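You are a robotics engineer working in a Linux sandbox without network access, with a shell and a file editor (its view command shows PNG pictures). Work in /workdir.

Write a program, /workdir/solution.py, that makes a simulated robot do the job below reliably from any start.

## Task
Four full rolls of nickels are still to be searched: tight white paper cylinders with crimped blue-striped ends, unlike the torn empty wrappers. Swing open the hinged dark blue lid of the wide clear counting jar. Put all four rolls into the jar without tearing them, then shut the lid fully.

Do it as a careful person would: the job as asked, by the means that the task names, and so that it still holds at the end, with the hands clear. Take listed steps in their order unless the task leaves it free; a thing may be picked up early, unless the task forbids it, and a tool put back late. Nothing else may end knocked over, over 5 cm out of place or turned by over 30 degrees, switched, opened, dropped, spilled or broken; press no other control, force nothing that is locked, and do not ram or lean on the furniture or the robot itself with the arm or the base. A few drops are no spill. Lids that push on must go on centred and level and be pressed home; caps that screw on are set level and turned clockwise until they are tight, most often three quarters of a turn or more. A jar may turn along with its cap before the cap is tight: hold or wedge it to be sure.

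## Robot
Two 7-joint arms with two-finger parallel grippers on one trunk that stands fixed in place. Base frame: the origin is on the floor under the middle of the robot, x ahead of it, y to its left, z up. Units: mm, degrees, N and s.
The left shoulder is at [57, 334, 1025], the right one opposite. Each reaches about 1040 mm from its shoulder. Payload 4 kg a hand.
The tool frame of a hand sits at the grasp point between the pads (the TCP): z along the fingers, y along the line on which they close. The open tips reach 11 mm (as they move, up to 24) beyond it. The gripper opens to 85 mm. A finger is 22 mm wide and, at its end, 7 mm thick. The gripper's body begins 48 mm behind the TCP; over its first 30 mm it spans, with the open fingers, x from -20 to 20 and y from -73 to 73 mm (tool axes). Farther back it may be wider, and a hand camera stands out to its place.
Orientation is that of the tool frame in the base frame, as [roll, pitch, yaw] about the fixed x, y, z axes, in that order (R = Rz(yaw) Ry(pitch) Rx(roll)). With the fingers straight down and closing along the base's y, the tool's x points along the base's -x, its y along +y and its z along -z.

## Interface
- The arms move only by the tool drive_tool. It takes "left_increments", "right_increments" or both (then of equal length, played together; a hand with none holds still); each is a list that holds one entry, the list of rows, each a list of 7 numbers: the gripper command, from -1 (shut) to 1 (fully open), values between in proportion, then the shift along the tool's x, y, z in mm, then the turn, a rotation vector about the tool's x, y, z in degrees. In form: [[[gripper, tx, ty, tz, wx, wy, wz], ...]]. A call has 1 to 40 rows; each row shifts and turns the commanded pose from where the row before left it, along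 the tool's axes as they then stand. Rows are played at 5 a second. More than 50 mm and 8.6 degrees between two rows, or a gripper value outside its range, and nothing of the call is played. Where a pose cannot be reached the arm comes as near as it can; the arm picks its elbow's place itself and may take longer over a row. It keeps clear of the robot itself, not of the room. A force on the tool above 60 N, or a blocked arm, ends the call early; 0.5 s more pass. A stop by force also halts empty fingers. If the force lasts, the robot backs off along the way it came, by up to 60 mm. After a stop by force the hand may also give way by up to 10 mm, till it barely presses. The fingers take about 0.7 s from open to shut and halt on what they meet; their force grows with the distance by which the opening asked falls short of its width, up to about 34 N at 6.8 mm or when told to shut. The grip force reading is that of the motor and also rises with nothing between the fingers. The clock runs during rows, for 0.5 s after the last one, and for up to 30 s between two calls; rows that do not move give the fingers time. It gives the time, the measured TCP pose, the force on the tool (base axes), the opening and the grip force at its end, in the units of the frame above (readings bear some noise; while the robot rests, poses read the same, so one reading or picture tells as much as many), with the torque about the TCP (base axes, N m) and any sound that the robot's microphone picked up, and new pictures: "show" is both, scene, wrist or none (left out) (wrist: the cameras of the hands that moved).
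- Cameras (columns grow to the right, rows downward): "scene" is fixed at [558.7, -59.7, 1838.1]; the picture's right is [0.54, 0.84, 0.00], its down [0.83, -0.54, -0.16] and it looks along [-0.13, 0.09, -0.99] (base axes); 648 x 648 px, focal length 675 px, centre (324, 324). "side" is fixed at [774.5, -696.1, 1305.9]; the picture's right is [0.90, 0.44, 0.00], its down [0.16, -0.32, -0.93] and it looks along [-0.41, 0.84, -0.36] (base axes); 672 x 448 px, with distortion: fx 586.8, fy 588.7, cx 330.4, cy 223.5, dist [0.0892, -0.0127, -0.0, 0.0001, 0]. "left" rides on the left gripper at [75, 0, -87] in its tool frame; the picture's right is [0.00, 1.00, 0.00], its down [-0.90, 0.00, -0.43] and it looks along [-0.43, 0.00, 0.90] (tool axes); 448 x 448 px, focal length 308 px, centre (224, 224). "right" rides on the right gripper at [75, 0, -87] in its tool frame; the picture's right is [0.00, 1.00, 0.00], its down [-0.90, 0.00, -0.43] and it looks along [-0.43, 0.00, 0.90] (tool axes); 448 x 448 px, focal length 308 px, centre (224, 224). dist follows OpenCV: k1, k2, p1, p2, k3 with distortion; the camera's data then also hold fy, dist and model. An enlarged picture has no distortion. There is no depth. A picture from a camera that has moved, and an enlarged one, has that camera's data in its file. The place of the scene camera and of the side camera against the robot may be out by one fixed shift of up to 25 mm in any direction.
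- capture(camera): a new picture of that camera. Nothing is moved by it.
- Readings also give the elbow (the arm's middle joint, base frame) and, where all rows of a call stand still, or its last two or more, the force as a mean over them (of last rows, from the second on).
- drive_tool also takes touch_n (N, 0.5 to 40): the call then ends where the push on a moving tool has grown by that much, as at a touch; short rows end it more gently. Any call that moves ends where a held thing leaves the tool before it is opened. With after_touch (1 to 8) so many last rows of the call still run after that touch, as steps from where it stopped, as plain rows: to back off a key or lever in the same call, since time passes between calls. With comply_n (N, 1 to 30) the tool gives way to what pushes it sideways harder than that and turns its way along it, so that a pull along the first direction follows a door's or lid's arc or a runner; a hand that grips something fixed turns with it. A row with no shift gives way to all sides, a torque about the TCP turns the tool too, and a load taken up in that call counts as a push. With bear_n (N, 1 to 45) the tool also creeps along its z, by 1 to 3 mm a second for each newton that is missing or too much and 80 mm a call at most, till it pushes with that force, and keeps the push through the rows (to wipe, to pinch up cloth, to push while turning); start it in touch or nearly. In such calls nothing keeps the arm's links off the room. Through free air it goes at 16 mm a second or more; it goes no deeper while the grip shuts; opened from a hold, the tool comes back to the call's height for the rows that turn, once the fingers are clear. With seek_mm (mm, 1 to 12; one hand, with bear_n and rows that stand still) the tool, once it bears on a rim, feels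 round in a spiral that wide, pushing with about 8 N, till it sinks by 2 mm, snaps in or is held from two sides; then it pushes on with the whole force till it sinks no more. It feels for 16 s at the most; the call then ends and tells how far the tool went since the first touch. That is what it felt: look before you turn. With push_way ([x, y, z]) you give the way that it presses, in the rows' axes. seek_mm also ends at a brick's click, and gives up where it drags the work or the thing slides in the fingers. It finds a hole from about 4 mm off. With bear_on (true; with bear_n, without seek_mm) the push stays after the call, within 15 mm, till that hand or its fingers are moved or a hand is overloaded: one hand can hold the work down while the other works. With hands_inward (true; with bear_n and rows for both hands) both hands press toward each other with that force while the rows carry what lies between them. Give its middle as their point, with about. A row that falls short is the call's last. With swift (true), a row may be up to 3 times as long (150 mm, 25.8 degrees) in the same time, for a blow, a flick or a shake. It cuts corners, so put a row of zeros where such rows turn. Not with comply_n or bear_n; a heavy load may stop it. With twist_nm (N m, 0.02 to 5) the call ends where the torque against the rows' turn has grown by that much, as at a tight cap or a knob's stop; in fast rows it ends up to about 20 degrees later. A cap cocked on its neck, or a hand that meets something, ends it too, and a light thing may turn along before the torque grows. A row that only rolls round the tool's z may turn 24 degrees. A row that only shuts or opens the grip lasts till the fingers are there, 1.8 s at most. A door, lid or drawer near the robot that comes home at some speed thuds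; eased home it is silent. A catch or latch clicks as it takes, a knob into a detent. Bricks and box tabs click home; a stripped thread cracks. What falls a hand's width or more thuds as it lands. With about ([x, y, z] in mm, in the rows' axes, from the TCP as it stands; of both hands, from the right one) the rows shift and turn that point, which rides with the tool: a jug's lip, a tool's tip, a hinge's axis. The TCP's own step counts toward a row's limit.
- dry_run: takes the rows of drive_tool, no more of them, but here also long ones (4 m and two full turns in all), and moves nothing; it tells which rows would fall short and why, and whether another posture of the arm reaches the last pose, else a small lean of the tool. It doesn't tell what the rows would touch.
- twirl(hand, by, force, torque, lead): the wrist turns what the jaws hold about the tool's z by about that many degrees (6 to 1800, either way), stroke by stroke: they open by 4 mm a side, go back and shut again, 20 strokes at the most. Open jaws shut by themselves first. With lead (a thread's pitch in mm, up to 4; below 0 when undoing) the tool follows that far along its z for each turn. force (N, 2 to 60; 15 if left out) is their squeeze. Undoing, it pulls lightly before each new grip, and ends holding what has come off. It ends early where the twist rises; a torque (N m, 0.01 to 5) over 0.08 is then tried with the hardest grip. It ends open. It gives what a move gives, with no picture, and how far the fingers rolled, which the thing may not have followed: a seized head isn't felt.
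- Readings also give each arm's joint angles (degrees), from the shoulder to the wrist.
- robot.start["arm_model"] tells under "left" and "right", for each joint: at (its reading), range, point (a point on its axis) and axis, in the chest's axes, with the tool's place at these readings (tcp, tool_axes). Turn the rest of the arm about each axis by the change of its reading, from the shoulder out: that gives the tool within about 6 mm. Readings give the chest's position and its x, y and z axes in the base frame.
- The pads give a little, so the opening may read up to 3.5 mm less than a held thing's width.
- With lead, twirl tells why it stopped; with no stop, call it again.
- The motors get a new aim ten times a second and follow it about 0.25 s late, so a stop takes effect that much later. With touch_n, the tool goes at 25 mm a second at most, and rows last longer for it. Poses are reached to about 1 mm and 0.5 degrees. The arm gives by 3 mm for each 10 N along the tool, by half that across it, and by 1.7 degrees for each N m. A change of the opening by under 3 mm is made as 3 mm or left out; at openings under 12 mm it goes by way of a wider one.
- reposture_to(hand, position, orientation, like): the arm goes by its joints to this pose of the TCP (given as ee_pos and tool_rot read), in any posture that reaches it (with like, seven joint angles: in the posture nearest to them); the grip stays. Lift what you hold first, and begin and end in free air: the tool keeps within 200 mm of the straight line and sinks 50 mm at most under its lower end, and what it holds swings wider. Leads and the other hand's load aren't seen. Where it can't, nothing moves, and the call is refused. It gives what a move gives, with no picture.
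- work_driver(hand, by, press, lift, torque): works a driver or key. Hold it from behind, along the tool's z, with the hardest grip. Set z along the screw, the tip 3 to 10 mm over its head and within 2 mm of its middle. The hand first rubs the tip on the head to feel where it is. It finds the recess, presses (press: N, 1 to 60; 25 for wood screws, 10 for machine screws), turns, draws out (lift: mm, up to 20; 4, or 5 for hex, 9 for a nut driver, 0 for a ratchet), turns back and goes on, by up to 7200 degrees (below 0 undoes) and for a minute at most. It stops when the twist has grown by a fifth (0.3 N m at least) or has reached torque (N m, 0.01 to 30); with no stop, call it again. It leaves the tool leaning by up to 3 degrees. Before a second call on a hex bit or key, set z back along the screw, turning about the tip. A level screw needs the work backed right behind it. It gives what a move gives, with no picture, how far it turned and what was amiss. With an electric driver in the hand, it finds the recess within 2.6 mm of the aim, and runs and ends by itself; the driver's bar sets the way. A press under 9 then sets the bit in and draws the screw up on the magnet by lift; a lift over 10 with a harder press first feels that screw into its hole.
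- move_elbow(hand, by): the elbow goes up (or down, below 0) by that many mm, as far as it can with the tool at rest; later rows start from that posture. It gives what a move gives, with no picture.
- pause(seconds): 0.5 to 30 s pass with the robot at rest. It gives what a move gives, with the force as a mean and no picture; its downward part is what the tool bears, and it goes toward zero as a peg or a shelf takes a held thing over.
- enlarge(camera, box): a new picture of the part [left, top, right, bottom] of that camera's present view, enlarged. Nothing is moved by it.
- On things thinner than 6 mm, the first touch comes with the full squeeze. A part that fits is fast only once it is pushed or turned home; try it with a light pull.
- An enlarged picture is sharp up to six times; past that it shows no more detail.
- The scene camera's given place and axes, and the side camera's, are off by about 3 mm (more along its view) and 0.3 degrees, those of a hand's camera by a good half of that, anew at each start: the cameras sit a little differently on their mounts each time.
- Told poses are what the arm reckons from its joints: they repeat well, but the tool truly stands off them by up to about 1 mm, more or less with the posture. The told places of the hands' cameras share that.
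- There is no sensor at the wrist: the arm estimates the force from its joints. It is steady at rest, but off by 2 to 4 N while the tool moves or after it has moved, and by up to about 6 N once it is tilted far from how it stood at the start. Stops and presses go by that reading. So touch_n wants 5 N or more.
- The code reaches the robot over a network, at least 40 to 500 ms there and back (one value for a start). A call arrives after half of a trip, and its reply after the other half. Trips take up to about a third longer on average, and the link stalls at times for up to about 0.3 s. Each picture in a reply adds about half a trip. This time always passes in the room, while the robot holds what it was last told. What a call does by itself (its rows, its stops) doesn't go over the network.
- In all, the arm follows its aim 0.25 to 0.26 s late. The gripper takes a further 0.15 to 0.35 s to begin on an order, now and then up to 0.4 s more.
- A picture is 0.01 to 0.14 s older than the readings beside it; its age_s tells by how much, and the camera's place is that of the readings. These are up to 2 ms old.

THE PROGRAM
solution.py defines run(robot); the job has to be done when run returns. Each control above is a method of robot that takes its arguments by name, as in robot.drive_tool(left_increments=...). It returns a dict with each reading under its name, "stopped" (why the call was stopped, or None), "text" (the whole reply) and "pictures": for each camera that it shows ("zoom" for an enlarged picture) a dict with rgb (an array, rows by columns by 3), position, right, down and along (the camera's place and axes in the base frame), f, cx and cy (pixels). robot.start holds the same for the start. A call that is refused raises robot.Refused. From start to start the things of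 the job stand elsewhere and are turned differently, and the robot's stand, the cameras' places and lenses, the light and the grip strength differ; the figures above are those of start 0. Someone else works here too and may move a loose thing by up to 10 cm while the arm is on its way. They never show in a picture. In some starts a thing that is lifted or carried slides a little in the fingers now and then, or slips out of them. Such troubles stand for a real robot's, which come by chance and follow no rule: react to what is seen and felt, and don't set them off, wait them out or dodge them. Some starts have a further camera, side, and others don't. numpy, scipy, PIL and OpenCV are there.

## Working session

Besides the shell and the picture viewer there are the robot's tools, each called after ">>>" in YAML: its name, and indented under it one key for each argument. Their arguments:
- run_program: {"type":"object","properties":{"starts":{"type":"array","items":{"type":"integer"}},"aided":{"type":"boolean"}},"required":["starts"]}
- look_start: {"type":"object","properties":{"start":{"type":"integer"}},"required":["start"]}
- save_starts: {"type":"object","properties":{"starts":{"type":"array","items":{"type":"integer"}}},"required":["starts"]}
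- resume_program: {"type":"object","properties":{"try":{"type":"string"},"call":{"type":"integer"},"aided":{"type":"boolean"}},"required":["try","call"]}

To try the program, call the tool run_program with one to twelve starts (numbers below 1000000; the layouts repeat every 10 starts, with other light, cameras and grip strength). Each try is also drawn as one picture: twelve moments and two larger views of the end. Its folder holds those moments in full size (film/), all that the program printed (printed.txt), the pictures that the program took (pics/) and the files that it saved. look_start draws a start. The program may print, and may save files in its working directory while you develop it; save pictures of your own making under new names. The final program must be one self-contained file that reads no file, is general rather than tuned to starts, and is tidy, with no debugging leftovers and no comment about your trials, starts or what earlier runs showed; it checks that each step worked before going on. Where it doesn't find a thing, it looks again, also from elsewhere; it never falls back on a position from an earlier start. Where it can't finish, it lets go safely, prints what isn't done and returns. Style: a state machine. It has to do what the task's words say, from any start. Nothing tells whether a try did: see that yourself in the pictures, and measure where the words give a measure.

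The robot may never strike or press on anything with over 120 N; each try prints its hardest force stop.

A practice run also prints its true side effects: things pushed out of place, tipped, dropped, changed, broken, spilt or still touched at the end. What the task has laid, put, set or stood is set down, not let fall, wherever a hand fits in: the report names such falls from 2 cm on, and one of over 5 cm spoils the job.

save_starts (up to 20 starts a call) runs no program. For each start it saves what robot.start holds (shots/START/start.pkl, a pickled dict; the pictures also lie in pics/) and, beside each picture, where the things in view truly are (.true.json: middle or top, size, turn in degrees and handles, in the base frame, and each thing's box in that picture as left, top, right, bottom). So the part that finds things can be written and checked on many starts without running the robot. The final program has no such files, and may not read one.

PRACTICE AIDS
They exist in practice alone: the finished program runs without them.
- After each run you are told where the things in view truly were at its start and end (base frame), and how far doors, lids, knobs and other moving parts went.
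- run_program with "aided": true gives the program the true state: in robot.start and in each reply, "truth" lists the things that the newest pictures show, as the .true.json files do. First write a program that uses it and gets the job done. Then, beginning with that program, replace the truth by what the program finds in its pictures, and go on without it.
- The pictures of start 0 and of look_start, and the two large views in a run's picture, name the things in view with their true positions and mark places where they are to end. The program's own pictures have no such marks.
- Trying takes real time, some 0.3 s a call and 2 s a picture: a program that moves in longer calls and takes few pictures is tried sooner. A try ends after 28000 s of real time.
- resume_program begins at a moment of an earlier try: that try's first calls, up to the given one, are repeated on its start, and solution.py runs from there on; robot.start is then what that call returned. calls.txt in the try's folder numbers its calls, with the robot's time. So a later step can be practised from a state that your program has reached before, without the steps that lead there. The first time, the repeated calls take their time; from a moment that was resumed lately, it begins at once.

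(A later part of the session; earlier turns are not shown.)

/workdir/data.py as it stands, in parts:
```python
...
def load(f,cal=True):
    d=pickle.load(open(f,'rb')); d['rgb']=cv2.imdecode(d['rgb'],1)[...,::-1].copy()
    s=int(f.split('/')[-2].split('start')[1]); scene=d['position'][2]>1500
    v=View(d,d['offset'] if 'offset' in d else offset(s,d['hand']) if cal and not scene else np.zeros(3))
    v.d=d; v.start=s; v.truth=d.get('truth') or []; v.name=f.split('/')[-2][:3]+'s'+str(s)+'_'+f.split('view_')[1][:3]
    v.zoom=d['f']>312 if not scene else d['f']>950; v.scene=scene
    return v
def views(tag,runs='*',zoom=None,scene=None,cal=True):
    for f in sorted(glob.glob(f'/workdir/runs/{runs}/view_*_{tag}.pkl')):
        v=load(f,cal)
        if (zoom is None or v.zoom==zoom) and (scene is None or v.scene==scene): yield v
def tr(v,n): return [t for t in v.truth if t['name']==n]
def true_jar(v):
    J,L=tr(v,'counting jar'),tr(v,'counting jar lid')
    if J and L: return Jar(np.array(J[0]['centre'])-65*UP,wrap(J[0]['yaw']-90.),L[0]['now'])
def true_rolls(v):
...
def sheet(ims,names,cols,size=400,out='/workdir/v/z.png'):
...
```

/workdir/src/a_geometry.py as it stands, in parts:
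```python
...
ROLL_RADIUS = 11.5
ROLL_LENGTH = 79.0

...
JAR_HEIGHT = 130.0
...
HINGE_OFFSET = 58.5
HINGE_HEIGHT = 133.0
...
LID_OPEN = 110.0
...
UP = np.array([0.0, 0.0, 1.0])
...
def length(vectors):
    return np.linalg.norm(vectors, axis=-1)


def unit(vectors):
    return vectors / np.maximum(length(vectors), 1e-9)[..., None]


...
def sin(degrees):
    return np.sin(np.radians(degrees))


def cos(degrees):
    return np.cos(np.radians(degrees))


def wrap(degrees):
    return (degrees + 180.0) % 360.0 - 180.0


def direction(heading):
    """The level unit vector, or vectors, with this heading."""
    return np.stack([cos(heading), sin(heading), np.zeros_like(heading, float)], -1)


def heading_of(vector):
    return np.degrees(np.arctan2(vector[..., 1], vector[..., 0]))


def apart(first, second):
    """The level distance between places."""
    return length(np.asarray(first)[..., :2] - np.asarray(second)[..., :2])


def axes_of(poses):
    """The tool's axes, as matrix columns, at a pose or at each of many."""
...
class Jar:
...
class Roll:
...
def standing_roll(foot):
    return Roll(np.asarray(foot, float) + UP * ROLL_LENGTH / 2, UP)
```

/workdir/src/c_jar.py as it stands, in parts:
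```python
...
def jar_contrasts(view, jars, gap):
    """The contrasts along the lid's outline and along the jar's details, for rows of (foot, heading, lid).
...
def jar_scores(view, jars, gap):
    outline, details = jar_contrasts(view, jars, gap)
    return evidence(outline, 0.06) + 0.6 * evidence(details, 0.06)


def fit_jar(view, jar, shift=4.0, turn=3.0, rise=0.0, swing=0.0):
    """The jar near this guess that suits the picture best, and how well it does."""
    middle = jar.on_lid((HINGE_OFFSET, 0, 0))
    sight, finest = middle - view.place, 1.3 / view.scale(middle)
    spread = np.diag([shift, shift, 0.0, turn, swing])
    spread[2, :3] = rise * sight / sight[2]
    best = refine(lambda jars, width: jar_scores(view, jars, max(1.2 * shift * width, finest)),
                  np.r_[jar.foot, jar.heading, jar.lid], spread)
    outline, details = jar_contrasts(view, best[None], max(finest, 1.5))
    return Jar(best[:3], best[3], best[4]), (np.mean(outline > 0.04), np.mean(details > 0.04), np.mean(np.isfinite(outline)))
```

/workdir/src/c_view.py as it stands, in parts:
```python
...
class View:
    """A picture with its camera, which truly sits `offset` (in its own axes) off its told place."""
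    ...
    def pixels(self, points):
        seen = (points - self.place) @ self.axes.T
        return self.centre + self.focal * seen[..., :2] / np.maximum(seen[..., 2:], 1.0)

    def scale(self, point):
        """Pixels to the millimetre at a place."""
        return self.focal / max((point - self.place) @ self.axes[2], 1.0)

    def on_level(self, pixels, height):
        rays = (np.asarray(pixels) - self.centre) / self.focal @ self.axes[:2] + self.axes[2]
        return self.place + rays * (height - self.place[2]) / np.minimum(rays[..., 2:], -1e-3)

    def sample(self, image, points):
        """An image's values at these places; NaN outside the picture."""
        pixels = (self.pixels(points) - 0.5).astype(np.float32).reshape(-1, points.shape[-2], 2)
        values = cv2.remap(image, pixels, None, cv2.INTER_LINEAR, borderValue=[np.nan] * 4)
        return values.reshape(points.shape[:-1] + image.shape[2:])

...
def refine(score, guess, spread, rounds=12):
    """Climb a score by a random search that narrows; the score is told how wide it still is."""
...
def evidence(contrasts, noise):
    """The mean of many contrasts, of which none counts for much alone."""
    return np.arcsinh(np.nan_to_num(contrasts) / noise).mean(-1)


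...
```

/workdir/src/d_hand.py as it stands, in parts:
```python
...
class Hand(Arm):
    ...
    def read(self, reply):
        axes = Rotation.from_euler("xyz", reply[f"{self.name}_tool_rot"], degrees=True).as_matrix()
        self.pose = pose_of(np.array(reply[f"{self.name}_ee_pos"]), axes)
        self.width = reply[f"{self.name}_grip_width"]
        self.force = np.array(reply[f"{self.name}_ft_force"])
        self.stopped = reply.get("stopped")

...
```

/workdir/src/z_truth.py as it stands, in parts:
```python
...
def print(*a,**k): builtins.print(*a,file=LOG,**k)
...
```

View /workdir/v/z.png

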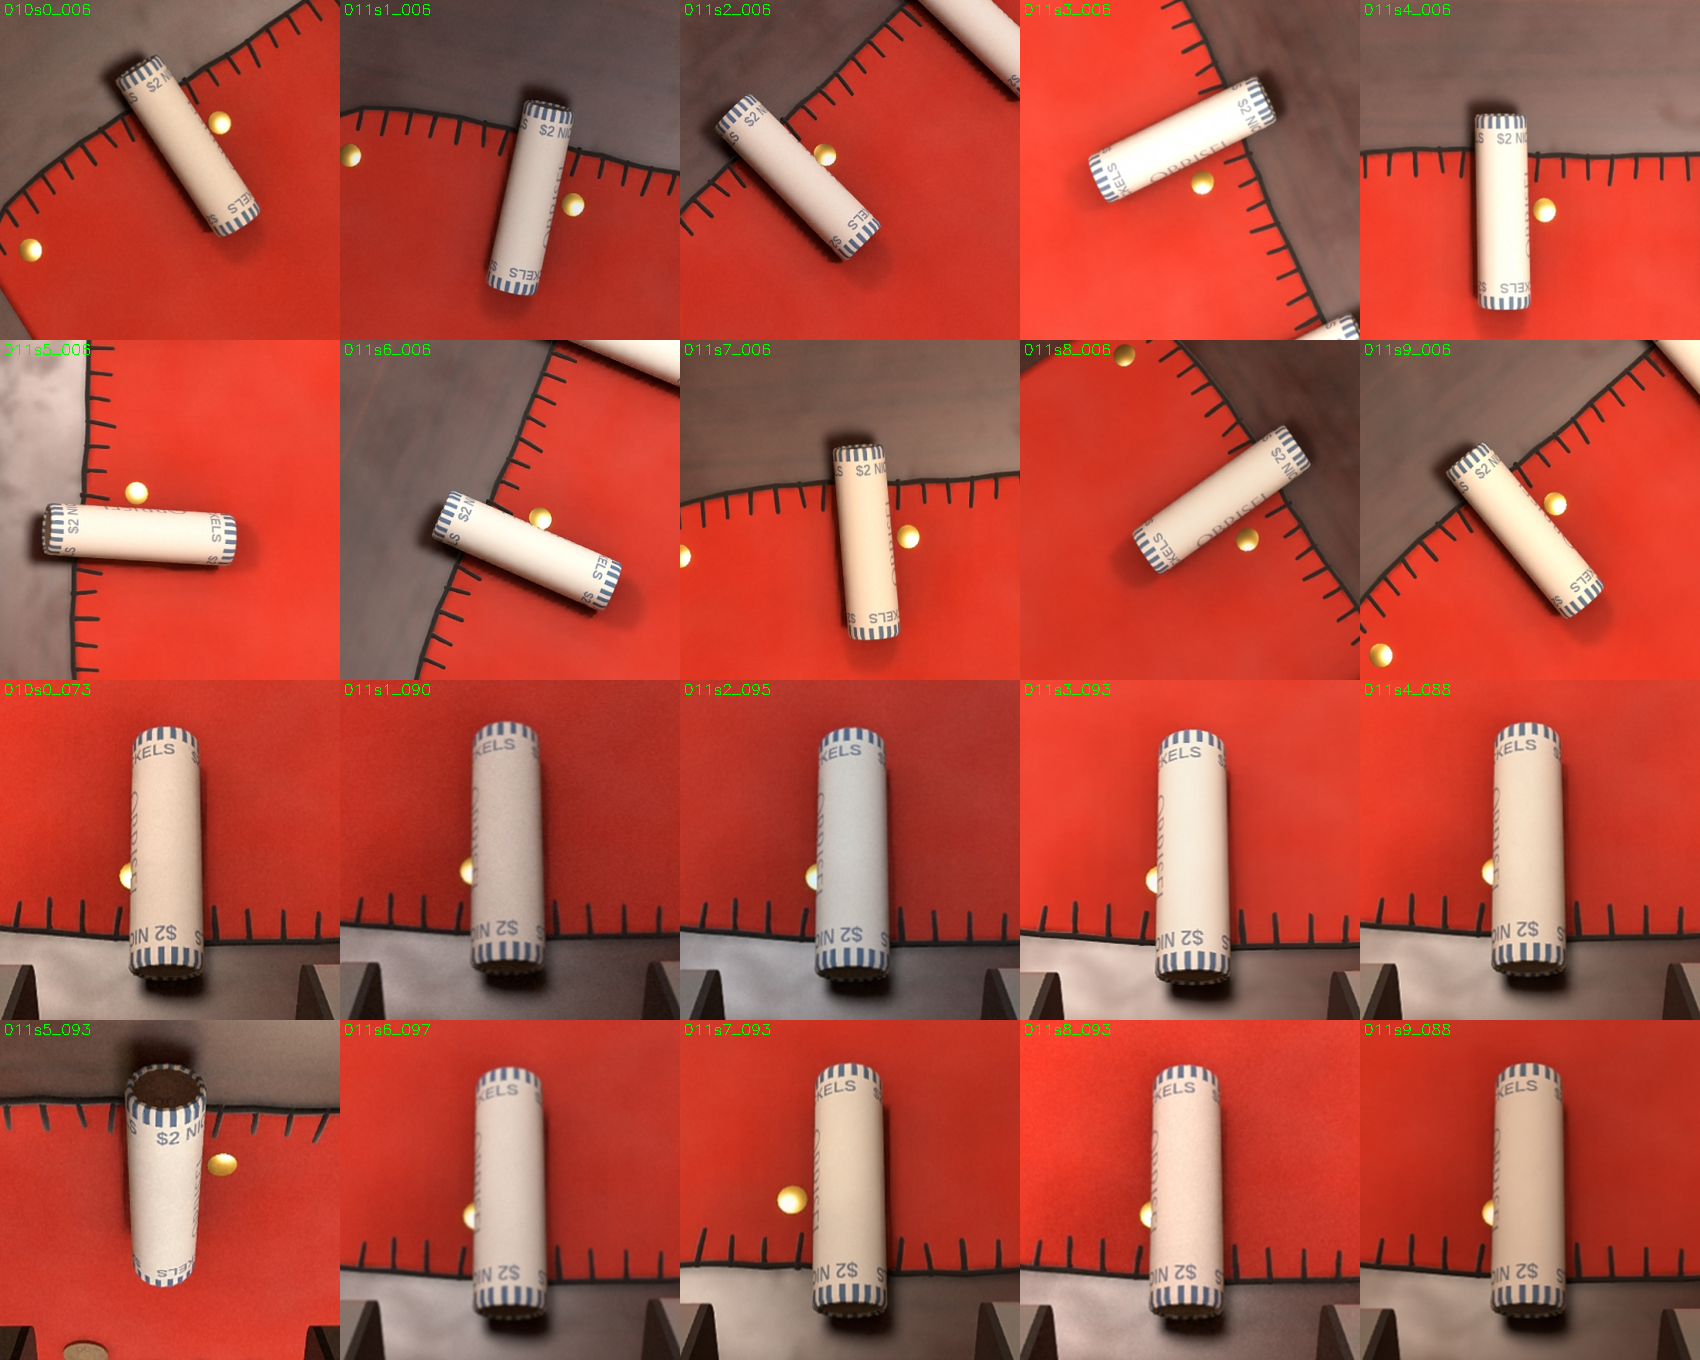

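```bash
cd /workdir && cat > src/c_rolls.py <<'E'

# ---------------------------------------------------------------- finding the rolls

def level_grid(middle, radius, spacing):
    steps = np.arange(-radius, radius + 0.1, spacing)
    return middle + np.stack([*np.meshgrid(steps, steps, indexing="ij"), np.zeros((len(steps),) * 2)], -1)


def peaks(image, separation, least, count):
    """The indices of an image's highest local maxima, the highest first."""
    found = np.argwhere((image == ndimage.maximum_filter(image, 2 * separation + 1)) & (image > least))
    return [tuple(index) for index in sorted(found, key=lambda index: -image[tuple(index)])[:count]]


def stripes(view, middles, radials, angles):
    """The strength and the purity of a crimp's stripes along arcs."""
    values = view.sample(view.logs[..., 1].copy(), middles + radials)
    ripple = np.nan_to_num(values[..., 2:-2] - (values[..., :-4] + values[..., 4:]) / 2) / 2
    strength = 2 * abs(np.mean(ripple * np.exp(1j * STRIPE_COUNT * np.radians(angles[2:-2])), -1))
    return strength, strength / np.sqrt(2 * np.mean(ripple ** 2, -1) + 1e-4)


def standing_rolls(view, middle, radius):
    """Upright rolls whose tops lie around this place, told by the ring of stripes on their end."""
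    grid, offsets = level_grid(middle, radius + 12, 0.5), level_grid(np.zeros(3), 12, 0.5)
    flat = view.sample(view.logs[..., 1].copy(), grid)
    flat = np.nan_to_num(flat - cv2.GaussianBlur(flat, (0, 0), 3))
    ring = np.exp(-((length(offsets) - CRIMP_RADIUS) / 0.9) ** 2)
    response = np.hypot(*(cv2.filter2D(flat, -1, ring * wave(STRIPE_COUNT * heading_of(offsets)) / ring.sum())
                          for wave in (sin, cos)))
    angles = np.arange(-10.0, 370.0, 5.0)
    crimp = CRIMP_RADIUS * direction(angles)
    rolls = []
    for index in peaks(response, 36, 0.015, 12):
        top = refine(lambda tops, _: stripes(view, tops[:, None], crimp, angles)[0], grid[index], [0.4, 0.4, 0], 3)
        strength, purity = stripes(view, top[None], crimp, angles)
        roll = standing_roll(top - ROLL_LENGTH * UP)
        roll.q = (strength, purity, response[index])
        rolls.append(roll)
    return rolls


def lying_contrasts(view, rolls, gap):
    """For rows of (middle, heading): the contrasts along a lying roll's sides, and its ends' stripes."""
    middles, axes = rolls[:, None, :3], direction(rolls[:, None, 3])
    sideways = unit(np.cross(axes, view.place - middles))
    facing = np.cross(sideways, axes)
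    spine = middles + np.linspace(-0.42, 0.42, 14)[:, None] * ROLL_LENGTH * axes
    sides = np.hstack([view.steps(view.logs[..., 2].copy(), spine + side * ROLL_RADIUS * sideways, axes,
                                  side * sideways, gap) for side in (-1, 1)])
    angles = np.arange(-60.0, 60.0, 5.0)
    radials = ROLL_RADIUS * (cos(angles)[:, None] * facing + sin(angles)[:, None] * sideways)
    bands = middles + (ROLL_LENGTH / 2 - np.array([1.2, 3.0, 4.8]))[:, None] * axes * np.array([[[[-1]]], [[[1]]]])
    return sides, stripes(view, bands[..., None, :], radials[:, None], angles)


def lying_rolls(view, middle, radius):
    """Rolls that lie with their axes around this place: white bars with stripes at both ends."""
    grid, offsets = level_grid(middle, radius + 40, 2.0), level_grid(np.zeros(3), 40, 2.0)
    flat = view.sample(view.logs[..., 2].copy(), grid)
    flat = np.where(np.isnan(flat), np.median(view.logs[..., 2]), flat)
    headings, responses = np.arange(0.0, 180.0, 10.0), []
    for heading in headings:
        along, across = offsets @ direction(heading), offsets @ direction(heading + 90)
        body, left, right = (cv2.filter2D(flat, -1, box / box.sum()) for box in (
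            (abs(along) < 36) & (abs(across - place) < half) for place, half in ((0, 9), (17, 4), (-17, 4))))
        responses.append(body - np.maximum(left, right))

    def score(tries, width):
        sides, (strength, _) = lying_contrasts(view, tries, max(4.0 * width, 0.8))
        return evidence(sides, 0.1) + evidence(np.hstack(strength), 0.08)

    rolls = []
    for index in peaks(np.max(responses, 0), 8, 0.12, 10):
        heading = headings[np.argmax([response[index] for response in responses])]
        spread = [[*5 * direction(heading), 0], [*2 * direction(heading + 90), 0], [0, 0, 0, 4]]
        best = refine(score, np.r_[grid[index], heading], spread)
        sides, (strength, purity) = lying_contrasts(view, best[None], 1.5)
        roll = Roll(best[:3], direction(best[3]))
        roll.q = (strength.mean(-1).min(), purity.mean(-1).min(), np.mean(sides > 0.1), np.max(responses, 0)[index])
        rolls.append(roll)
    return rolls

E
sed -i 's/^ROLL_LENGTH = 79.0/ROLL_LENGTH = 79.0\nCRIMP_RADIUS = 10.3\nSTRIPE_COUNT = 18/' src/a_geometry.py
cat > t2.py <<'E'
exec(open('data.py').read())
def pr(n,A):
    A=np.array(A); print(n,len(A)); 
    for p in (0,2,50,98,100): print('   ',p,np.percentile(A,p,axis=0).round(3).tolist())
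for tag,sc in (('find_things',True),('take_roll',False),('inspect_jar',False)):
    T={k:[] for k in('st+','st-','ly+','ly-')}; t0=time.time(); n=0
    for v in views(tag,runs='01[01]*',zoom=True,scene=sc):
        R=true_rolls(v); n+=1
        dz=0
        if sc:
            dz=0
        top=760+79+(4 if tag=='inspect_jar' else 0)
        c=v.on_level(v.size/2,top); rad=130 if sc else 70
        for kind,F in (('st',standing_rolls(v,c,rad)),('ly',lying_rolls(v,v.on_level(v.size/2,773),rad))):
            C=[r for r in R if r.stands==(kind=='st')]
            hit=set()
            for f in F:
                d=[apart(f.middle,r.middle) for r in C]
                if d and min(d)<(32 if sc else 6) and np.argmin(d) not in hit:
                    r=C[np.argmin(d)]; hit.add(np.argmin(d))
                    u=v.pixels(r.top if r.stands else r.middle); m=(20 if r.stands else 45)*v.scale(r.top)+(25*v.scale(r.top) if sc else 0)
                    if (u<m).any() or (u>v.size-m).any(): continue
                    e=((f.middle-r.middle)*[1,1,0])@axes_of(v.d['pose'])
                    T[kind+'+'].append(np.r_[f.q,e[:2],0 if r.stands else (heading_of(f.axis)-heading_of(r.axis)+90)%180-90])
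                    if f.q[1]<.6: print('weak',kind,v.name,np.round(f.q,2).tolist(),r.middle)
                else:
                    T[kind+'-'].append(np.array(f.q))
                    if f.q[1]>.55 and f.q[0]>.04: print('false',kind,v.name,np.round(f.q,2).tolist(),f.middle)
            for i,r in enumerate(C):
                if i not in hit and apart(r.middle,c)<rad-30: print('miss',kind,v.name,r.middle)
    print(tag,(time.time()-t0)/n)
    for k in T:
        if T[k]: pr(k,T[k])
E
python t2.py
```

```text
false st 010s0_006 [0.15, 0.57, 0.05] [676.7 185.2 799.5]
false st 010s0_007 [0.13, 0.57, 0.04] [727.9 185.1 799.5]
false st 011s1_006 [0.13, 0.58, 0.05] [634.6  -6.2 799.5]
false st 011s1_007 [0.13, 0.58, 0.05] [616.2  -9.2 799.5]
false st 011s1_007 [0.12, 0.55, 0.05] [620.5  94.9 799.5]
false st 011s1_007 [0.12, 0.58, 0.05] [634.6  -6.2 799.5]
false st 011s1_010 [0.06, 0.57, 0.02] [339.9 -89.9 799.5]
false st 011s1_010 [0.06, 0.55, 0.02] [ 366.4 -111.3  799.5]
false st 011s2_006 [0.12, 0.57, 0.05] [627.5  93.  799.5]
false st 011s2_006 [0.13, 0.57, 0.05] [622.3  -7.6 799.5]
false st 011s2_007 [0.13, 0.59, 0.05] [677.7  94.  799.5]
false st 011s2_008 [0.07, 0.56, 0.03] [627.4  43.9 799.5]
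false st 011s2_009 [0.1, 0.56, 0.04] [627.9  99.9 799.5]
false st 011s3_006 [0.11, 0.6, 0.04] [577.  131.1 799.5]
false st 011s3_007 [0.11, 0.61, 0.04] [577.1 131.1 799.5]
false st 011s5_006 [0.14, 0.58, 0.05] [638.6  13.9 799.5]
false st 011s5_007 [0.14, 0.6, 0.05] [644.9 116.4 799.5]
false st 011s5_008 [0.13, 0.57, 0.05] [638.5  13.8 799.5]
false st 011s5_008 [0.09, 0.58, 0.02] [558.8 122.8 799.5]
false st 011s6_006 [0.14, 0.6, 0.05] [643.3 -54.3 799.5]
false st 011s6_006 [0.13, 0.56, 0.05] [699.1  47.9 799.5]
false st 011s6_008 [0.11, 0.56, 0.04] [549.1 -54.  799.5]
false st 011s6_008 [0.13, 0.6, 0.04] [549.4  56.4 799.5]
false st 011s6_009 [0.14, 0.57, 0.05] [650.   48.  799.5]
false st 011s6_009 [0.13, 0.58, 0.04] [549.4  56.4 799.5]
false st 011s6_010 [0.1, 0.57, 0.04] [549.  -54.1 799.5]
false st 011s7_006 [0.12, 0.56, 0.05] [672.6  33.1 799.5]
false st 011s7_007 [0.12, 0.55, 0.05] [677.5 137.1 799.5]
false st 011s7_010 [0.08, 0.56, 0.02] [423.7  22.8 799.5]
false st 011s9_007 [0.11, 0.56, 0.05] [639.2 169.7 799.5]
false st 011s9_008 [0.12, 0.55, 0.04] [617.   65.3 799.5]
find_things 0.508479471206665
st+ 20
    0 [0.259, 0.956, 0.119, -13.848, -13.593, 0.0]
    2 [0.259, 0.958, 0.12, -13.809, -13.505, 0.0]
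    50 [0.32, 0.969, 0.14, 0.594, 9.189, 0.0]
    98 [0.351, 0.973, 0.155, 16.663, 17.452, 0.0]
    100 [0.353, 0.973, 0.155, 16.891, 17.493, 0.0]
st- 285
    0 [0.034, 0.22, 0.015]
    2 [0.037, 0.276, 0.016]
    50 [0.078, 0.487, 0.031]
    98 [0.134, 0.587, 0.055]
    100 [0.148, 0.609, 0.059]
ly+ 20
    0 [0.165, 0.632, 0.964, 1.308, -14.43, -13.213, -1.041]
    2 [0.171, 0.643, 0.964, 1.314, -13.945, -13.033, -0.948]
    50 [0.231, 0.714, 1.0, 1.487, 1.869, 8.855, -0.11]
    98 [0.269, 0.885, 1.0, 1.556, 18.267, 18.562, 0.721]
    100 [0.276, 0.912, 1.0, 1.56, 18.512, 18.863, 0.753]
ly- 248
    0 [0.0, 0.0, 0.0, 0.121]
    2 [0.0, 0.0, 0.0, 0.123]
    50 [0.002, 0.183, 0.179, 0.189]
    98 [0.042, 0.456, 0.536, 0.874]
    100 [0.089, 0.536, 0.643, 0.881]
false ly 011s1_109 [0.08, 0.59, 0.54, 0.37] [523.9 117.6 773. ]
false st 011s3_153 [0.12, 0.58, 0.04] [610.2  73.5 799.5]
false ly 011s8_111 [0.08, 0.55, 0.54, 0.37] [524.4 167.  773. ]
take_roll 0.35251948481700457
st+ 41
    0 [0.23, 0.903, 0.092, -2.619, -1.424, 0.0]
    2 [0.232, 0.916, 0.097, -2.24, -1.074, 0.0]
    50 [0.304, 0.964, 0.13, 0.079, 0.012, 0.0]
    98 [0.332, 0.972, 0.145, 1.436, 1.909, 0.0]
    100 [0.341, 0.972, 0.148, 1.452, 2.433, 0.0]
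st- 141
    0 [0.016, 0.162, 0.015]
    2 [0.035, 0.269, 0.016]
    50 [0.063, 0.401, 0.024]
    98 [0.125, 0.533, 0.048]
    100 [0.129, 0.584, 0.05]
ly+ 20
    0 [0.172, 0.644, 0.929, 1.37, -1.486, -1.681, -0.657]
    2 [0.173, 0.645, 0.929, 1.373, -1.439, -1.621, -0.572]
    50 [0.213, 0.727, 0.982, 1.466, 0.52, -0.073, -0.0]
    98 [0.246, 0.92, 1.0, 1.569, 1.736, 1.496, 0.517]
    100 [0.254, 0.936, 1.0, 1.573, 1.888, 1.787, 0.547]
ly- 357
    0 [0.0, 0.0, 0.0, 0.12]
    2 [0.0, 0.0, 0.0, 0.122]
    50 [0.001, 0.067, 0.179, 0.246]
    98 [0.09, 0.513, 0.536, 0.765]
    100 [0.105, 0.586, 0.643, 1.109]
miss st 010s0_165 [ 434. -151.  804.]
miss st 010s0_165 [ 468. -146.  804.]
miss st 010s0_165 [ 433. -118.  804.]
miss st 011s1_175 [ 451. -113.  804.]
miss st 011s1_175 [ 431. -156.  804.]
miss st 011s1_175 [ 422. -122.  804.]
miss st 011s2_185 [ 468. -241.  804.]
miss st 011s2_185 [ 433. -275.  804.]
miss st 011s2_185 [ 435. -242.  804.]
miss st 011s4_172 [ 435. -237.  804.]
miss st 011s4_172 [ 461. -255.  804.]
miss st 011s4_172 [ 452. -211.  804.]
miss st 011s5_185 [466. -50. 804.]
miss st 011s5_185 [473. -17. 804.]
miss st 011s5_185 [497. -56. 804.]
miss st 011s6_186 [ 493. -191.  804.]
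miss st 011s6_186 [ 517. -172.  804.]
weak st 011s7_049 [0.01, 0.22, 0.02] [580.  30. 800.]
miss st 011s8_178 [ 515. -239.  804.]
miss st 011s8_178 [ 520. -207.  804.]
miss st 011s9_196 [484. -45. 804.]
miss st 011s9_196 [465. -16. 804.]
inspect_jar 0.47787728379754457
st+ 98
    0 [0.013, 0.223, 0.022, -2.139, -1.824, 0.0]
    2 [0.06, 0.878, 0.027, -1.829, -1.497, 0.0]
    50 [0.129, 0.938, 0.055, 0.402, -0.053, 0.0]
    98 [0.174, 0.957, 0.072, 1.793, 2.152, 0.0]
    100 [0.186, 0.958, 0.077, 1.935, 2.639, 0.0]
st- 66
    0 [0.019, 0.214, 0.015]
    2 [0.021, 0.24, 0.015]
    50 [0.041, 0.332, 0.02]
    98 [0.08, 0.461, 0.034]
    100 [0.085, 0.468, 0.035]
ly- 602
    0 [0.0, 0.023, 0.0, 0.12]
    2 [0.001, 0.061, 0.071, 0.124]
    50 [0.003, 0.19, 0.464, 0.242]
    98 [0.022, 0.422, 0.75, 0.69]
    100 [0.046, 0.523, 0.857, 0.986]
```

```bash
cd /workdir && python - <<'E'
s=open('src/c_jar.py').read()
a=s.index('    outline, details = jar_contrasts(view, best[None]')
s=s[:a]+'''    contrasts = np.hstack(jar_contrasts(view, best[None], max(finest, 1.5)))
    agreement = np.sum(contrasts > 0.04) / max(np.sum(np.isfinite(contrasts)), 45)
    return Jar(best[:3], best[3], best[4]), agreement


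def find_jar(view, tables):
    """The jar, open or shut, anywhere in a picture, on a table of about one of these heights."""
    scale = view.scale(view.on_level(view.size / 2, np.mean(tables) + JAR_HEIGHT))
    blobs = ndimage.gaussian_filter(view.coolness, 20 * scale) - ndimage.gaussian_filter(view.coolness, 50 * scale)
    shifts = np.arange(-24.0, 25.0, 8.0)
    x, y, heading, table = np.array(list(itertools.product(shifts, shifts, range(0, 360, 12), tables))).T
    guesses = []
    for index, lid in itertools.product(peaks(blobs, int(25 * scale), 0.01, 8), (0.0, LID_OPEN)):
        height = table + HINGE_HEIGHT + HINGE_OFFSET * sin(lid)
        middles = view.on_level(index[::-1], height[:, None])
        feet = middles + np.c_[x, y, table - height] + HINGE_OFFSET * (1 - cos(lid)) * direction(heading)
        jars = np.c_[feet, heading, np.full(len(feet), lid)]
        scores = jar_scores(view, jars, 6.0)
        guesses.append((scores.max(), Jar(feet[scores.argmax()], heading[scores.argmax()], lid)))
    guesses.sort(key=lambda guess: -guess[0])
    fits = [fit_jar(view, jar, 6.0, 7.0, np.ptp(tables) / len(tables) / 2) for _, jar in guesses[:4]]
    return sorted(fits, key=lambda fit: -fit[1])

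'''
open('src/c_jar.py','w').write(s)
E
cat > t1.py <<'E'
exec(open('data.py').read())
def err(f,j): return np.r_[f.foot-j.foot,wrap(f.heading-j.heading),f.lid-j.lid]
print('scene at start')
for s in range(20):
    st=pickle.load(open(f'shots/{s}/start.pkl','rb')); v=View(st['pictures']['scene'])
    T=open(glob.glob(f'shots/{s}/pics/*scene.true.json')[0]).read(); import json; T=json.loads(T)
    v.truth=T if isinstance(T,list) else T.get('things')
    j=true_jar(v); t0=time.time(); F=find_jar(v,[600,675,750,825,900])
    print(s,None if j is None else err(F[0][0],j),[round(float(q),2) for f,q in F],round(time.time()-t0,1))
print('wrist, no prior')
Q=[]
for v in views('inspect_jar',runs='01[01]*',zoom=False):
    j=true_jar(v)
    if j is None or tr(v,'counting jar')[0]['tilt']>0.5: continue
    F=find_jar(v,[760.]); e=err(F[0][0],j); 
    wrong=max([q for f,q in F if abs(err(f,j)).max()>6]+[0])
    Q.append([F[0][1],wrong])
    if abs(e).max()>3 or F[0][1]<.8 or wrong>.7: print(v.name,j.lid,e,[round(float(q),2) for f,q in F],round(wrong,2))
print(np.percentile(Q,[0,10,50,90,100],axis=0).round(2).T.tolist())
E
python t1.py
```

```text
scene at start
0 [-1.9 15.  18.3  0.3  0. ] [1.0, 0.65, 0.6, 0.52] 2.6
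1 [10.3 12.2  4.9  0.4  0. ] [1.0, 0.58, 0.58, 0.58] 2.5
2 [-13.6 -17.7   5.9   0.2   0. ] [1.0, 0.51, 0.5, 0.44] 2.6
3 [ -1.5 -11.5  11.4   0.5   0. ] [1.0, 0.54, 0.53, 0.47] 2.7
4 [ 16.3 -10.7   9.5  -0.3   0. ] [1.0, 1.0, 0.5, 0.5] 2.6
5 [-13.  -12.7   8.3   0.6   0. ] [1.0, 0.63, 0.53, 0.47] 2.7
6 [ 13.3 -12.7   0.7  -0.2   0. ] [1.0, 0.48, 0.46, 0.45] 3.0
7 [14.   6.9  5.4 -0.2  0. ] [1.0, 1.0, 0.51, 0.47] 2.9
8 [-13.1  10.    8.8   0.5   0. ] [1.0, 1.0, 0.61, 0.61] 2.7
9 [ 6.2 -8.7  6.8 -0.1  0. ] [1.0, 0.53, 0.51, 0.4] 3.0
10 [-131.2  123.1  -47.6  -78.1    0. ] [0.66, 0.65, 0.57, 0.53] 2.7
11 [ -3.2 -17.5  12.3   0.3   0. ] [1.0, 1.0, 0.63, 0.42] 2.8
12 [-5.5 22.1 13.2  0.   0. ] [1.0, 0.63, 0.61, 0.57] 2.8
13 [ -95.   760.7 -202.6  -21.5  110. ] [0.61, 0.61, 0.53, 0.51] 3.0
14 [-14.6   3.8   7.8  -0.    0. ] [1.0, 1.0, 0.59, 0.46] 2.9
15 [-14.   12.1   6.6   0.9   0. ] [1.0, 0.68, 0.62, 0.56] 2.8
16 [11.4 11.   5.7 -0.3  0. ] [1.0, 1.0, 0.49, 0.49] 2.9
17 [  7.  -15.1  11.5  -0.1   0. ] [1.0, 1.0, 0.64, 0.58] 2.9
18 [ 9.2 -4.7  6.5  1.   0. ] [1.0, 1.0, 0.54, 0.5] 3.0
19 [-105.8  391.3   45.   -98.2  110. ] [0.45, 0.42, 0.4, 0.35] 2.9
wrist, no prior
010s0_027 110.0 [-0.6  0.6  0.  -0.5  0. ] [0.94, 0.73, 0.73, 0.6] 0.73
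010s0_048 110.0 [-0.1  0.6  0.  -0.7  0. ] [0.9, 0.84, 0.58, 0.53] 0.84
011s1_044 110.0 [ 0.7  0.3  0.  -0.4  0. ] [0.99, 0.79, 0.48, 0.45] 0.79
011s2_184 -0.0 [ 0.6 -1.7  0.  -0.2  0. ] [1.0, 0.76, 0.42, 0.42] 0.76
011s4_084 110.0 [0.8 1.1 0.  1.2 0. ] [0.88, 0.77, 0.55, 0.51] 0.77
011s5_170 110.0 [-0.9 -0.2  0.   0.6  0. ] [0.92, 0.78, 0.61, 0.45] 0.78
011s7_016 -0.0 [  0.2  -0.8   0.  160.7   0. ] [0.73, 0.47, 0.46, 0.41] 0.73
011s7_068 110.0 [ 0.8  1.3  0.  -0.5  0. ] [0.95, 0.73, 0.47, 0.35] 0.73
011s8_166 110.0 [ 0.3 -0.1  0.  -0.2  0. ] [0.98, 0.71, 0.46, 0.43] 0.71
011s9_064 110.0 [ 0.6  1.   0.  -0.5  0. ] [0.93, 0.74, 0.39, 0.38] 0.74
[[0.73, 0.89, 0.95, 1.0, 1.0], [0.38, 0.46, 0.55, 0.73, 0.84]]
```

```bash
cd /workdir && cat > t3.py <<'E'
exec(open('data.py').read())
def err(f,j): return np.r_[f.foot-j.foot,wrap(f.heading-j.heading),f.lid-j.lid]
rng=np.random.default_rng(0)
for tag in ('open_lid','shut_lid','put_in_jar'):
    E=[];W=[]
    for v in views(tag,runs='01[013]*'):
        j=true_jar(v)
        if j is None or tr(v,'counting jar')[0]['tilt']>0.5: continue
        if tag=='put_in_jar' and v.d['pose'][2]<930: continue
        g=Jar(j.foot+rng.normal(size=3)*[1.5,1.5,0],j.heading+rng.normal()*.5,j.lid)
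        f,q=fit_jar(v,g,3.,1.5 if tag!='put_in_jar' else 0); e=err(f,j); E.append(np.r_[e[[0,1,3]],q])
        if abs(e).max()>2.5 or q<.6: print(v.name,e,round(q,2))
        for d in (15,30,60,100):
            g=Jar(j.foot+d*direction(rng.uniform(0,360)),j.heading,j.lid); f,q=fit_jar(v,g,3.,1.5)
            if apart(f.foot,j.foot)>4: W.append([d,q,apart(f.foot,g.foot)])
    print(tag,len(E),np.percentile(E,[0,10,50,90,100],axis=0).round(2).T.tolist())
    W=np.array(W); print('  moved',[(d,np.percentile(W[W[:,0]==d,1],[50,90,100]).round(2).tolist()) for d in (15,30,60,100) if (W[:,0]==d).any()])
    print('  moved & still near',np.sort(W[W[:,2]<5,1])[-6:].round(2).tolist())
E
python t3.py
```

```text
010s0_020 [-1.5  0.7  0.   2.8  0. ] 0.97
013s0_020 [-1.1  0.1  0.   3.3  0. ] 1.0
open_lid 20 [[-1.82, -1.51, 0.06, 1.51, 2.22], [-1.88, -1.46, -0.39, 0.3, 1.19], [-1.47, -1.39, 0.35, 1.07, 3.26], [0.85, 0.92, 0.97, 1.0, 1.0]]
  moved [(30, [0.33, 0.53, 0.54]), (60, [0.38, 0.46, 0.53]), (100, [0.37, 0.43, 0.46])]
  moved & still near [0.38, 0.41, 0.43, 0.45, 0.49, 0.54]
011s2_175 [-0.1 -0.1  0.  -0.7  0. ] 0.48
011s6_177 [0.  1.1 0.  0.6 0. ] 0.56
shut_lid 8 [[-0.09, -0.06, 0.32, 1.55, 1.58], [-0.41, -0.23, 0.25, 0.96, 1.13], [-0.72, -0.45, -0.04, 0.54, 0.58], [0.48, 0.54, 0.64, 0.67, 0.68]]
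  moved [(15, [0.38, 0.39, 0.39]), (30, [0.43, 0.44, 0.46]), (60, [0.37, 0.46, 0.51]), (100, [0.32, 0.39, 0.39])]
  moved & still near [0.27, 0.39, 0.44]
011s1_156 [0.2 0.7 0.  0.2 0. ] 0.59
011s3_082 [-2.9  0.   0.   0.   0. ] 0.69
011s6_061 [0.2 1.3 0.  0.6 0. ] 0.59
011s6_164 [ 1.9 -0.1  0.  -0.4  0. ] 0.5
011s7_162 [-0.8  0.7  0.   0.6  0. ] 0.5
put_in_jar 39 [[-2.91, -1.62, 0.16, 1.34, 2.39], [-0.98, -0.74, 0.64, 1.33, 1.82], [-0.94, -0.4, -0.0, 0.58, 1.01], [0.5, 0.61, 0.66, 0.75, 0.76]]
  moved [(15, [0.43, 0.51, 0.57]), (30, [0.42, 0.47, 0.51]), (60, [0.41, 0.5, 0.56]), (100, [0.39, 0.5, 0.6])]
  moved & still near [0.47, 0.47, 0.49, 0.5, 0.5, 0.5]
```

```bash
cd /workdir && python - <<'E'
s=open('src/c_jar.py').read()
a=s.index('    contrasts = np.hstack(jar_contrasts(view, best[None]')
s=s[:a]+'''    contrasts = np.hstack(jar_contrasts(view, best[None], max(finest, 1.5)))
    agreement = np.nansum(np.clip(contrasts / 0.08, -1, 1)) / max(np.sum(np.isfinite(contrasts)), 60)
    return Jar(best[:3], best[3], best[4]), agreement


def find_jar(view, tables):
    """The jar, open or shut, anywhere in a picture, on a table of about one of these heights."""
    scale = view.scale(view.on_level(view.size / 2, np.mean(tables) + JAR_HEIGHT))
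    filled = ndimage.grey_closing(view.coolness, int(24 * scale))
    blobs = ndimage.gaussian_filter(filled, 25 * scale) - ndimage.gaussian_filter(filled, 55 * scale)
    shifts = np.arange(-32.0, 33.0, 8.0)
    x, y, heading, table = np.array(list(itertools.product(shifts, shifts, range(0, 360, 12), tables))).T
    guesses = []
    for index, lid in itertools.product(peaks(blobs, int(25 * scale), 0.01, 6), (0.0, LID_OPEN)):
        height = table + HINGE_HEIGHT + HINGE_OFFSET * sin(lid)
        middles = view.on_level(index[::-1], height[:, None])
        feet = middles + np.c_[x, y, table - height] + HINGE_OFFSET * (1 - cos(lid)) * direction(heading)
        scores = jar_scores(view, np.c_[feet, heading, np.full(len(feet), lid)], 6.0)
        for sector in range(6):
            best = np.argmax(np.where(heading // 60 == sector, scores, -np.inf))
            guesses.append((scores[best], Jar(feet[best], heading[best], lid)))
    guesses.sort(key=lambda guess: -guess[0])
    fits = [fit_jar(view, jar, 6.0, 7.0, np.ptp(tables) / len(tables) / 2) for _, jar in guesses[:10]]
    return sorted(fits, key=lambda fit: -fit[1])

'''
open('src/c_jar.py','w').write(s)
E
sed -i 's/for f,q in F\]/for f,q in F[:5]]/; s/F\[0\]\[1\]<.8 or wrong>.7/F[0][1]<.75 or wrong>.6/' t1.py; sed -i 's/q<.6/q<.4/' t3.py
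python t1.py > o1.txt & python t3.py > o3.txt; wait; cat o1.txt o3.txt
python - <<'E'
exec(open('/workdir/data.py').read())
sheet([pickle.load(open(f'/workdir/shots/{s}/start.pkl','rb'))['pictures']['scene']['rgb'] for s in (10,13,19)],[10,13,19],3,330)
E
```

```text
scene at start
0 [-2.  14.9 17.5  0.4  0. ] [1.0, 1.0, 0.73, 0.73, 0.63] 3.9
1 [10.3 12.   3.9  0.5  0. ] [1.0, 1.0, 0.73, 0.73, 0.68] 3.8
2 [-13.5 -17.7   5.9   0.3   0. ] [1.0, 1.0, 0.74, 0.74, 0.56] 3.6
3 [ -1.5 -11.4  11.5   0.5   0. ] [1.0, 1.0, 0.74, 0.74, 0.71] 3.7
4 [ 16.3 -10.7   9.2  -0.3   0. ] [1.0, 1.0, 1.0, 0.75, 0.64] 3.7
5 [-13.  -12.6   7.7   0.7   0. ] [0.95, 0.95, 0.71, 0.7, 0.69] 3.6
6 [ 13.3 -12.7   0.6  -0.2   0. ] [1.0, 1.0, 0.7, 0.7, 0.43] 3.5
7 [14.   6.8  5.5 -0.2  0. ] [1.0, 1.0, 1.0, 0.76, 0.76] 3.5
8 [-13.   10.1   9.1   0.6   0. ] [1.0, 1.0, 1.0, 0.78, 0.78] 3.6
9 [ 6.2 -8.7  6.9 -0.2  0. ] [1.0, 1.0, 0.73, 0.68, 0.49] 3.7
10 [ -73.   149.4 -234.2  138.1    0. ] [0.61, 0.61, 0.59, 0.52, 0.45] 3.8
11 [ -3.3 -17.5  12.3   0.3   0. ] [1.0, 1.0, 0.73, 0.73, 0.67] 3.9
12 [-5.5 22.2 13.5  0.   0. ] [1.0, 1.0, 0.83, 0.81, 0.59] 3.9
13 [-50.7 452.7 -17.4  36.9 110. ] [0.49, 0.46, 0.45, 0.45, 0.41] 3.8
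14 [-14.6   3.7   7.7   0.    0. ] [1.0, 1.0, 0.72, 0.72, 0.6] 3.9
15 [-14.1  12.1   6.2   0.9   0. ] [1.0, 1.0, 0.76, 0.74, 0.74] 3.6
16 [11.5 11.1  5.9 -0.3  0. ] [1.0, 1.0, 0.75, 0.73, 0.73] 3.5
17 [  7.  -15.1  11.5  -0.1   0. ] [1.0, 1.0, 0.72, 0.72, 0.72] 3.6
18 [ 9.2 -4.7  6.4  1.   0. ] [1.0, 1.0, 1.0, 0.76, 0.76] 3.4
19 [-14.3  -4.8   6.7  -0.3   0. ] [1.0, 1.0, 0.7, 0.67, 0.66] 3.8
wrist, no prior
010s0_016 -0.0 [-1.1  0.6  0.   0.3  0. ] [1.0, 1.0, 0.74, 0.72, 0.58] 0.74
010s0_027 110.0 [-0.6  0.6  0.  -0.5  0. ] [0.93, 0.69, 0.67, 0.43, 0.43] 0.69
010s0_048 110.0 [-0.   0.6  0.  -0.7  0. ] [0.81, 0.78, 0.77, 0.77, 0.63] 0.78
010s0_068 110.0 [-0.3  1.2  0.  -0.2  0. ] [0.89, 0.63, 0.59, 0.44, 0.4] 0.63
010s0_164 -0.0 [-1.   0.5  0.  -0.5  0. ] [1.0, 1.0, 0.74, 0.7, 0.56] 0.74
011s1_015 -0.0 [ 1.2 -0.3  0.   0.5  0. ] [1.0, 1.0, 0.71, 0.7, 0.55] 0.71
011s1_044 110.0 [ 0.7  0.3  0.  -0.4  0. ] [0.99, 0.76, 0.76, 0.44, 0.43] 0.76
011s1_174 -0.0 [ 0.9 -0.2  0.  -0.2  0. ] [1.0, 1.0, 0.73, 0.71, 0.58] 0.73
011s2_016 -0.0 [-1.3 -1.3  0.   0.4  0. ] [1.0, 1.0, 0.68, 0.66, 0.57] 0.68
011s2_184 -0.0 [ 0.6 -1.7  0.  -0.2  0. ] [1.0, 1.0, 0.76, 0.76, 0.7] 0.76
011s3_016 -0.0 [-2.2 -1.5  0.   0.5  0. ] [1.0, 1.0, 1.0, 0.72, 0.71] 0.72
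011s3_068 110.0 [-2.3  0.3  0.   0.9  0. ] [0.85, 0.64, 0.63, 0.62, 0.44] 0.64
011s3_089 110.0 [-2.   0.3  0.   1.1  0. ] [0.88, 0.62, 0.62, 0.44, 0.44] 0.62
011s4_016 -0.0 [ 1.2 -0.1  0.  -0.2  0. ] [1.0, 1.0, 0.72, 0.69, 0.56] 0.72
011s4_171 -0.0 [ 1.6 -0.1  0.   0.2  0. ] [1.0, 1.0, 0.72, 0.69, 0.57] 0.72
011s5_015 -0.0 [-1.2 -0.8  0.   0.7  0. ] [0.88, 0.7, 0.69, 0.69, 0.53] 0.7
011s5_088 110.0 [ 0.9 -0.1  0.   0.2  0. ] [0.92, 0.66, 0.53, 0.47, 0.47] 0.66
011s5_170 110.0 [-0.9 -0.2  0.   0.6  0. ] [0.84, 0.64, 0.64, 0.59, 0.41] 0.64
011s5_184 -0.0 [ 0.8 -0.1  0.   0.4  0. ] [0.95, 0.94, 0.7, 0.7, 0.57] 0.7
011s6_016 -0.0 [0.3 0.  0.  0.  0. ] [0.99, 0.99, 0.68, 0.67, 0.67] 0.68
011s6_131 110.0 [1.  1.5 0.  0.8 0. ] [0.9, 0.62, 0.48, 0.45, 0.41] 0.62
011s6_185 -0.0 [0.4 0.4 0.  0.5 0. ] [1.0, 1.0, 0.71, 0.71, 0.71] 0.71
011s7_016 -0.0 [ 0.3 -0.9  0.   0.   0. ] [0.97, 0.97, 0.71, 0.71, 0.71] 0.71
011s7_048 110.0 [ 1.   0.5  0.  -0.3  0. ] [1.0, 0.72, 0.48, 0.43, 0.41] 0.72
011s7_068 110.0 [ 0.8  1.3  0.  -0.5  0. ] [0.9, 0.75, 0.42, 0.41, 0.4] 0.75
011s7_088 110.0 [ 0.5  1.7  0.  -0.1  0. ] [0.89, 0.67, 0.48, 0.46, 0.41] 0.67
011s7_129 110.0 [ 1.   0.6  0.  -0.3  0. ] [0.88, 0.61, 0.61, 0.42, 0.42] 0.61
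011s8_015 -0.0 [ 0.4 -0.4  0.   0.7  0. ] [1.0, 1.0, 1.0, 0.76, 0.75] 0.76
011s8_045 110.0 [ 0.5  0.2  0.  -0.2  0. ] [1.0, 0.73, 0.66, 0.46, 0.44] 0.73
011s8_067 110.0 [ 0.   0.3  0.  -0.2  0. ] [0.87, 0.68, 0.64, 0.61, 0.42] 0.68
011s8_088 110.0 [ 0.1 -0.1  0.  -0.1  0. ] [0.99, 0.7, 0.67, 0.45, 0.45] 0.7
011s8_127 110.0 [ 0.2  0.5  0.  -0.2  0. ] [0.87, 0.67, 0.62, 0.59, 0.45] 0.67
011s8_166 110.0 [ 0.2 -0.1  0.  -0.2  0. ] [0.98, 0.68, 0.67, 0.43, 0.42] 0.68
011s8_177 -0.0 [ 0.1 -0.2  0.   0.4  0. ] [0.99, 0.99, 0.99, 0.73, 0.73] 0.73
011s9_015 -0.0 [-0.1 -0.2  0.  -0.4  0. ] [1.0, 1.0, 0.73, 0.73, 0.69] 0.73
011s9_083 110.0 [ 0.7  0.5  0.  -0.4  0. ] [0.85, 0.66, 0.65, 0.64, 0.45] 0.66
011s9_124 110.0 [ 0.2  0.7  0.  -0.5  0. ] [0.89, 0.63, 0.63, 0.61, 0.4] 0.63
011s9_163 110.0 [ 0.7  0.7  0.  -0.4  0. ] [0.84, 0.62, 0.6, 0.6, 0.47] 0.62
011s9_195 -0.0 [ 0.3  0.4  0.  -0.2  0. ] [1.0, 1.0, 0.74, 0.73, 0.56] 0.74
[[0.77, 0.84, 0.93, 1.0, 1.0], [0.41, 0.44, 0.63, 0.74, 0.78]]
010s0_020 [-1.5  0.7  0.   2.8  0. ] 0.98
013s0_020 [-1.1  0.1  0.   3.3  0. ] 1.0
open_lid 20 [[-1.82, -1.51, 0.06, 1.51, 2.22], [-1.88, -1.46, -0.39, 0.3, 1.19], [-1.47, -1.39, 0.35, 1.07, 3.26], [0.67, 0.87, 0.98, 1.0, 1.0]]
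  moved [(30, [0.26, 0.39, 0.42]), (60, [0.25, 0.37, 0.46]), (100, [0.22, 0.33, 0.38])]
  moved & still near [0.23, 0.28, 0.3, 0.33, 0.39, 0.39]
010s0_156 [-0.1  0.9  0.  -0.3  0. ] 0.34
011s1_167 [0.3 0.2 0.  0.1 0. ] 0.36
011s2_175 [-0.1 -0.1  0.  -0.7  0. ] 0.29
shut_lid 8 [[-0.09, -0.06, 0.32, 1.55, 1.58], [-0.41, -0.23, 0.25, 0.96, 1.13], [-0.72, -0.45, -0.04, 0.54, 0.58], [0.29, 0.32, 0.42, 0.45, 0.45]]
  moved [(15, [0.22, 0.23, 0.23]), (30, [0.19, 0.29, 0.32]), (60, [0.14, 0.29, 0.31]), (100, [0.14, 0.23, 0.28])]
  moved & still near [0.11, 0.28, 0.28]
010s0_103 [ 0.3 -0.8  0.   0.6  0. ] 0.39
011s1_118 [ 0.9  1.3  0.  -0.4  0. ] 0.4
011s1_156 [0.2 0.7 0.  0.2 0. ] 0.33
011s3_082 [-2.9  0.   0.   0.   0. ] 0.55
011s4_154 [ 2.4 -0.1  0.  -0.3  0. ] 0.38
011s5_163 [-0.4  0.5  0.   0.2  0. ] 0.4
011s6_061 [0.2 1.3 0.  0.6 0. ] 0.39
011s6_164 [ 1.9 -0.1  0.  -0.4  0. ] 0.28
011s7_162 [-0.8  0.7  0.   0.6  0. ] 0.2
put_in_jar 39 [[-2.91, -1.62, 0.16, 1.34, 2.39], [-0.98, -0.74, 0.64, 1.33, 1.82], [-0.94, -0.4, -0.0, 0.58, 1.01], [0.2, 0.39, 0.46, 0.6, 0.64]]
  moved [(15, [0.12, 0.26, 0.3]), (30, [0.17, 0.25, 0.31]), (60, [0.18, 0.29, 0.38]), (100, [0.15, 0.28, 0.37])]
  moved & still near [0.25, 0.26, 0.27, 0.27, 0.27, 0.3]
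```

View /workdir/v/z.png

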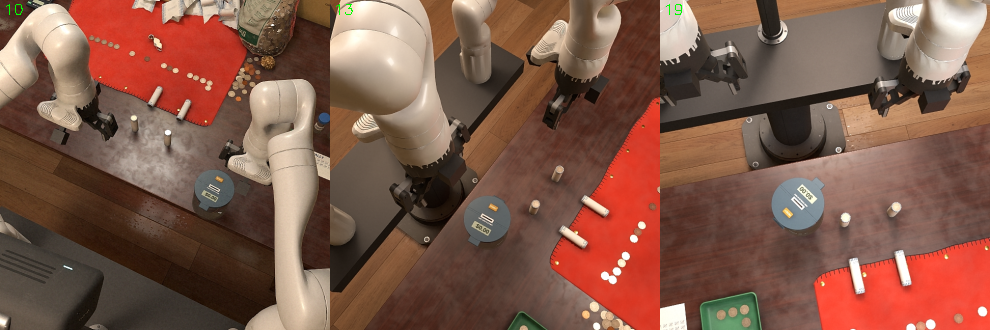

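```bash
cd /workdir && cat > t4.py <<'E'
exec(open('/workdir/data.py').read())
ims=[]
for s in (10,13):
    view=View(pickle.load(open(f'/workdir/shots/{s}/start.pkl','rb'))['pictures']['scene'])
    scale = view.scale(view.on_level(view.size / 2, 880))
    filled = ndimage.grey_closing(view.coolness, int(24 * scale))
    blobs = ndimage.gaussian_filter(filled, 25 * scale) - ndimage.gaussian_filter(filled, 55 * scale)
    b=np.dstack([128+blobs*400]*3).clip(0,255).astype(np.uint8)
    for k,i in enumerate(peaks(blobs,int(25*scale),.01,10)): cv2.putText(b,str(k),(int(i[1]),int(i[0])),0,.8,(255,0,0),2)
    ims+=[160+view.coolness*200,b]
sheet(ims,['']*4,4,380)
E
python t4.py
```

```text
(no output)
```

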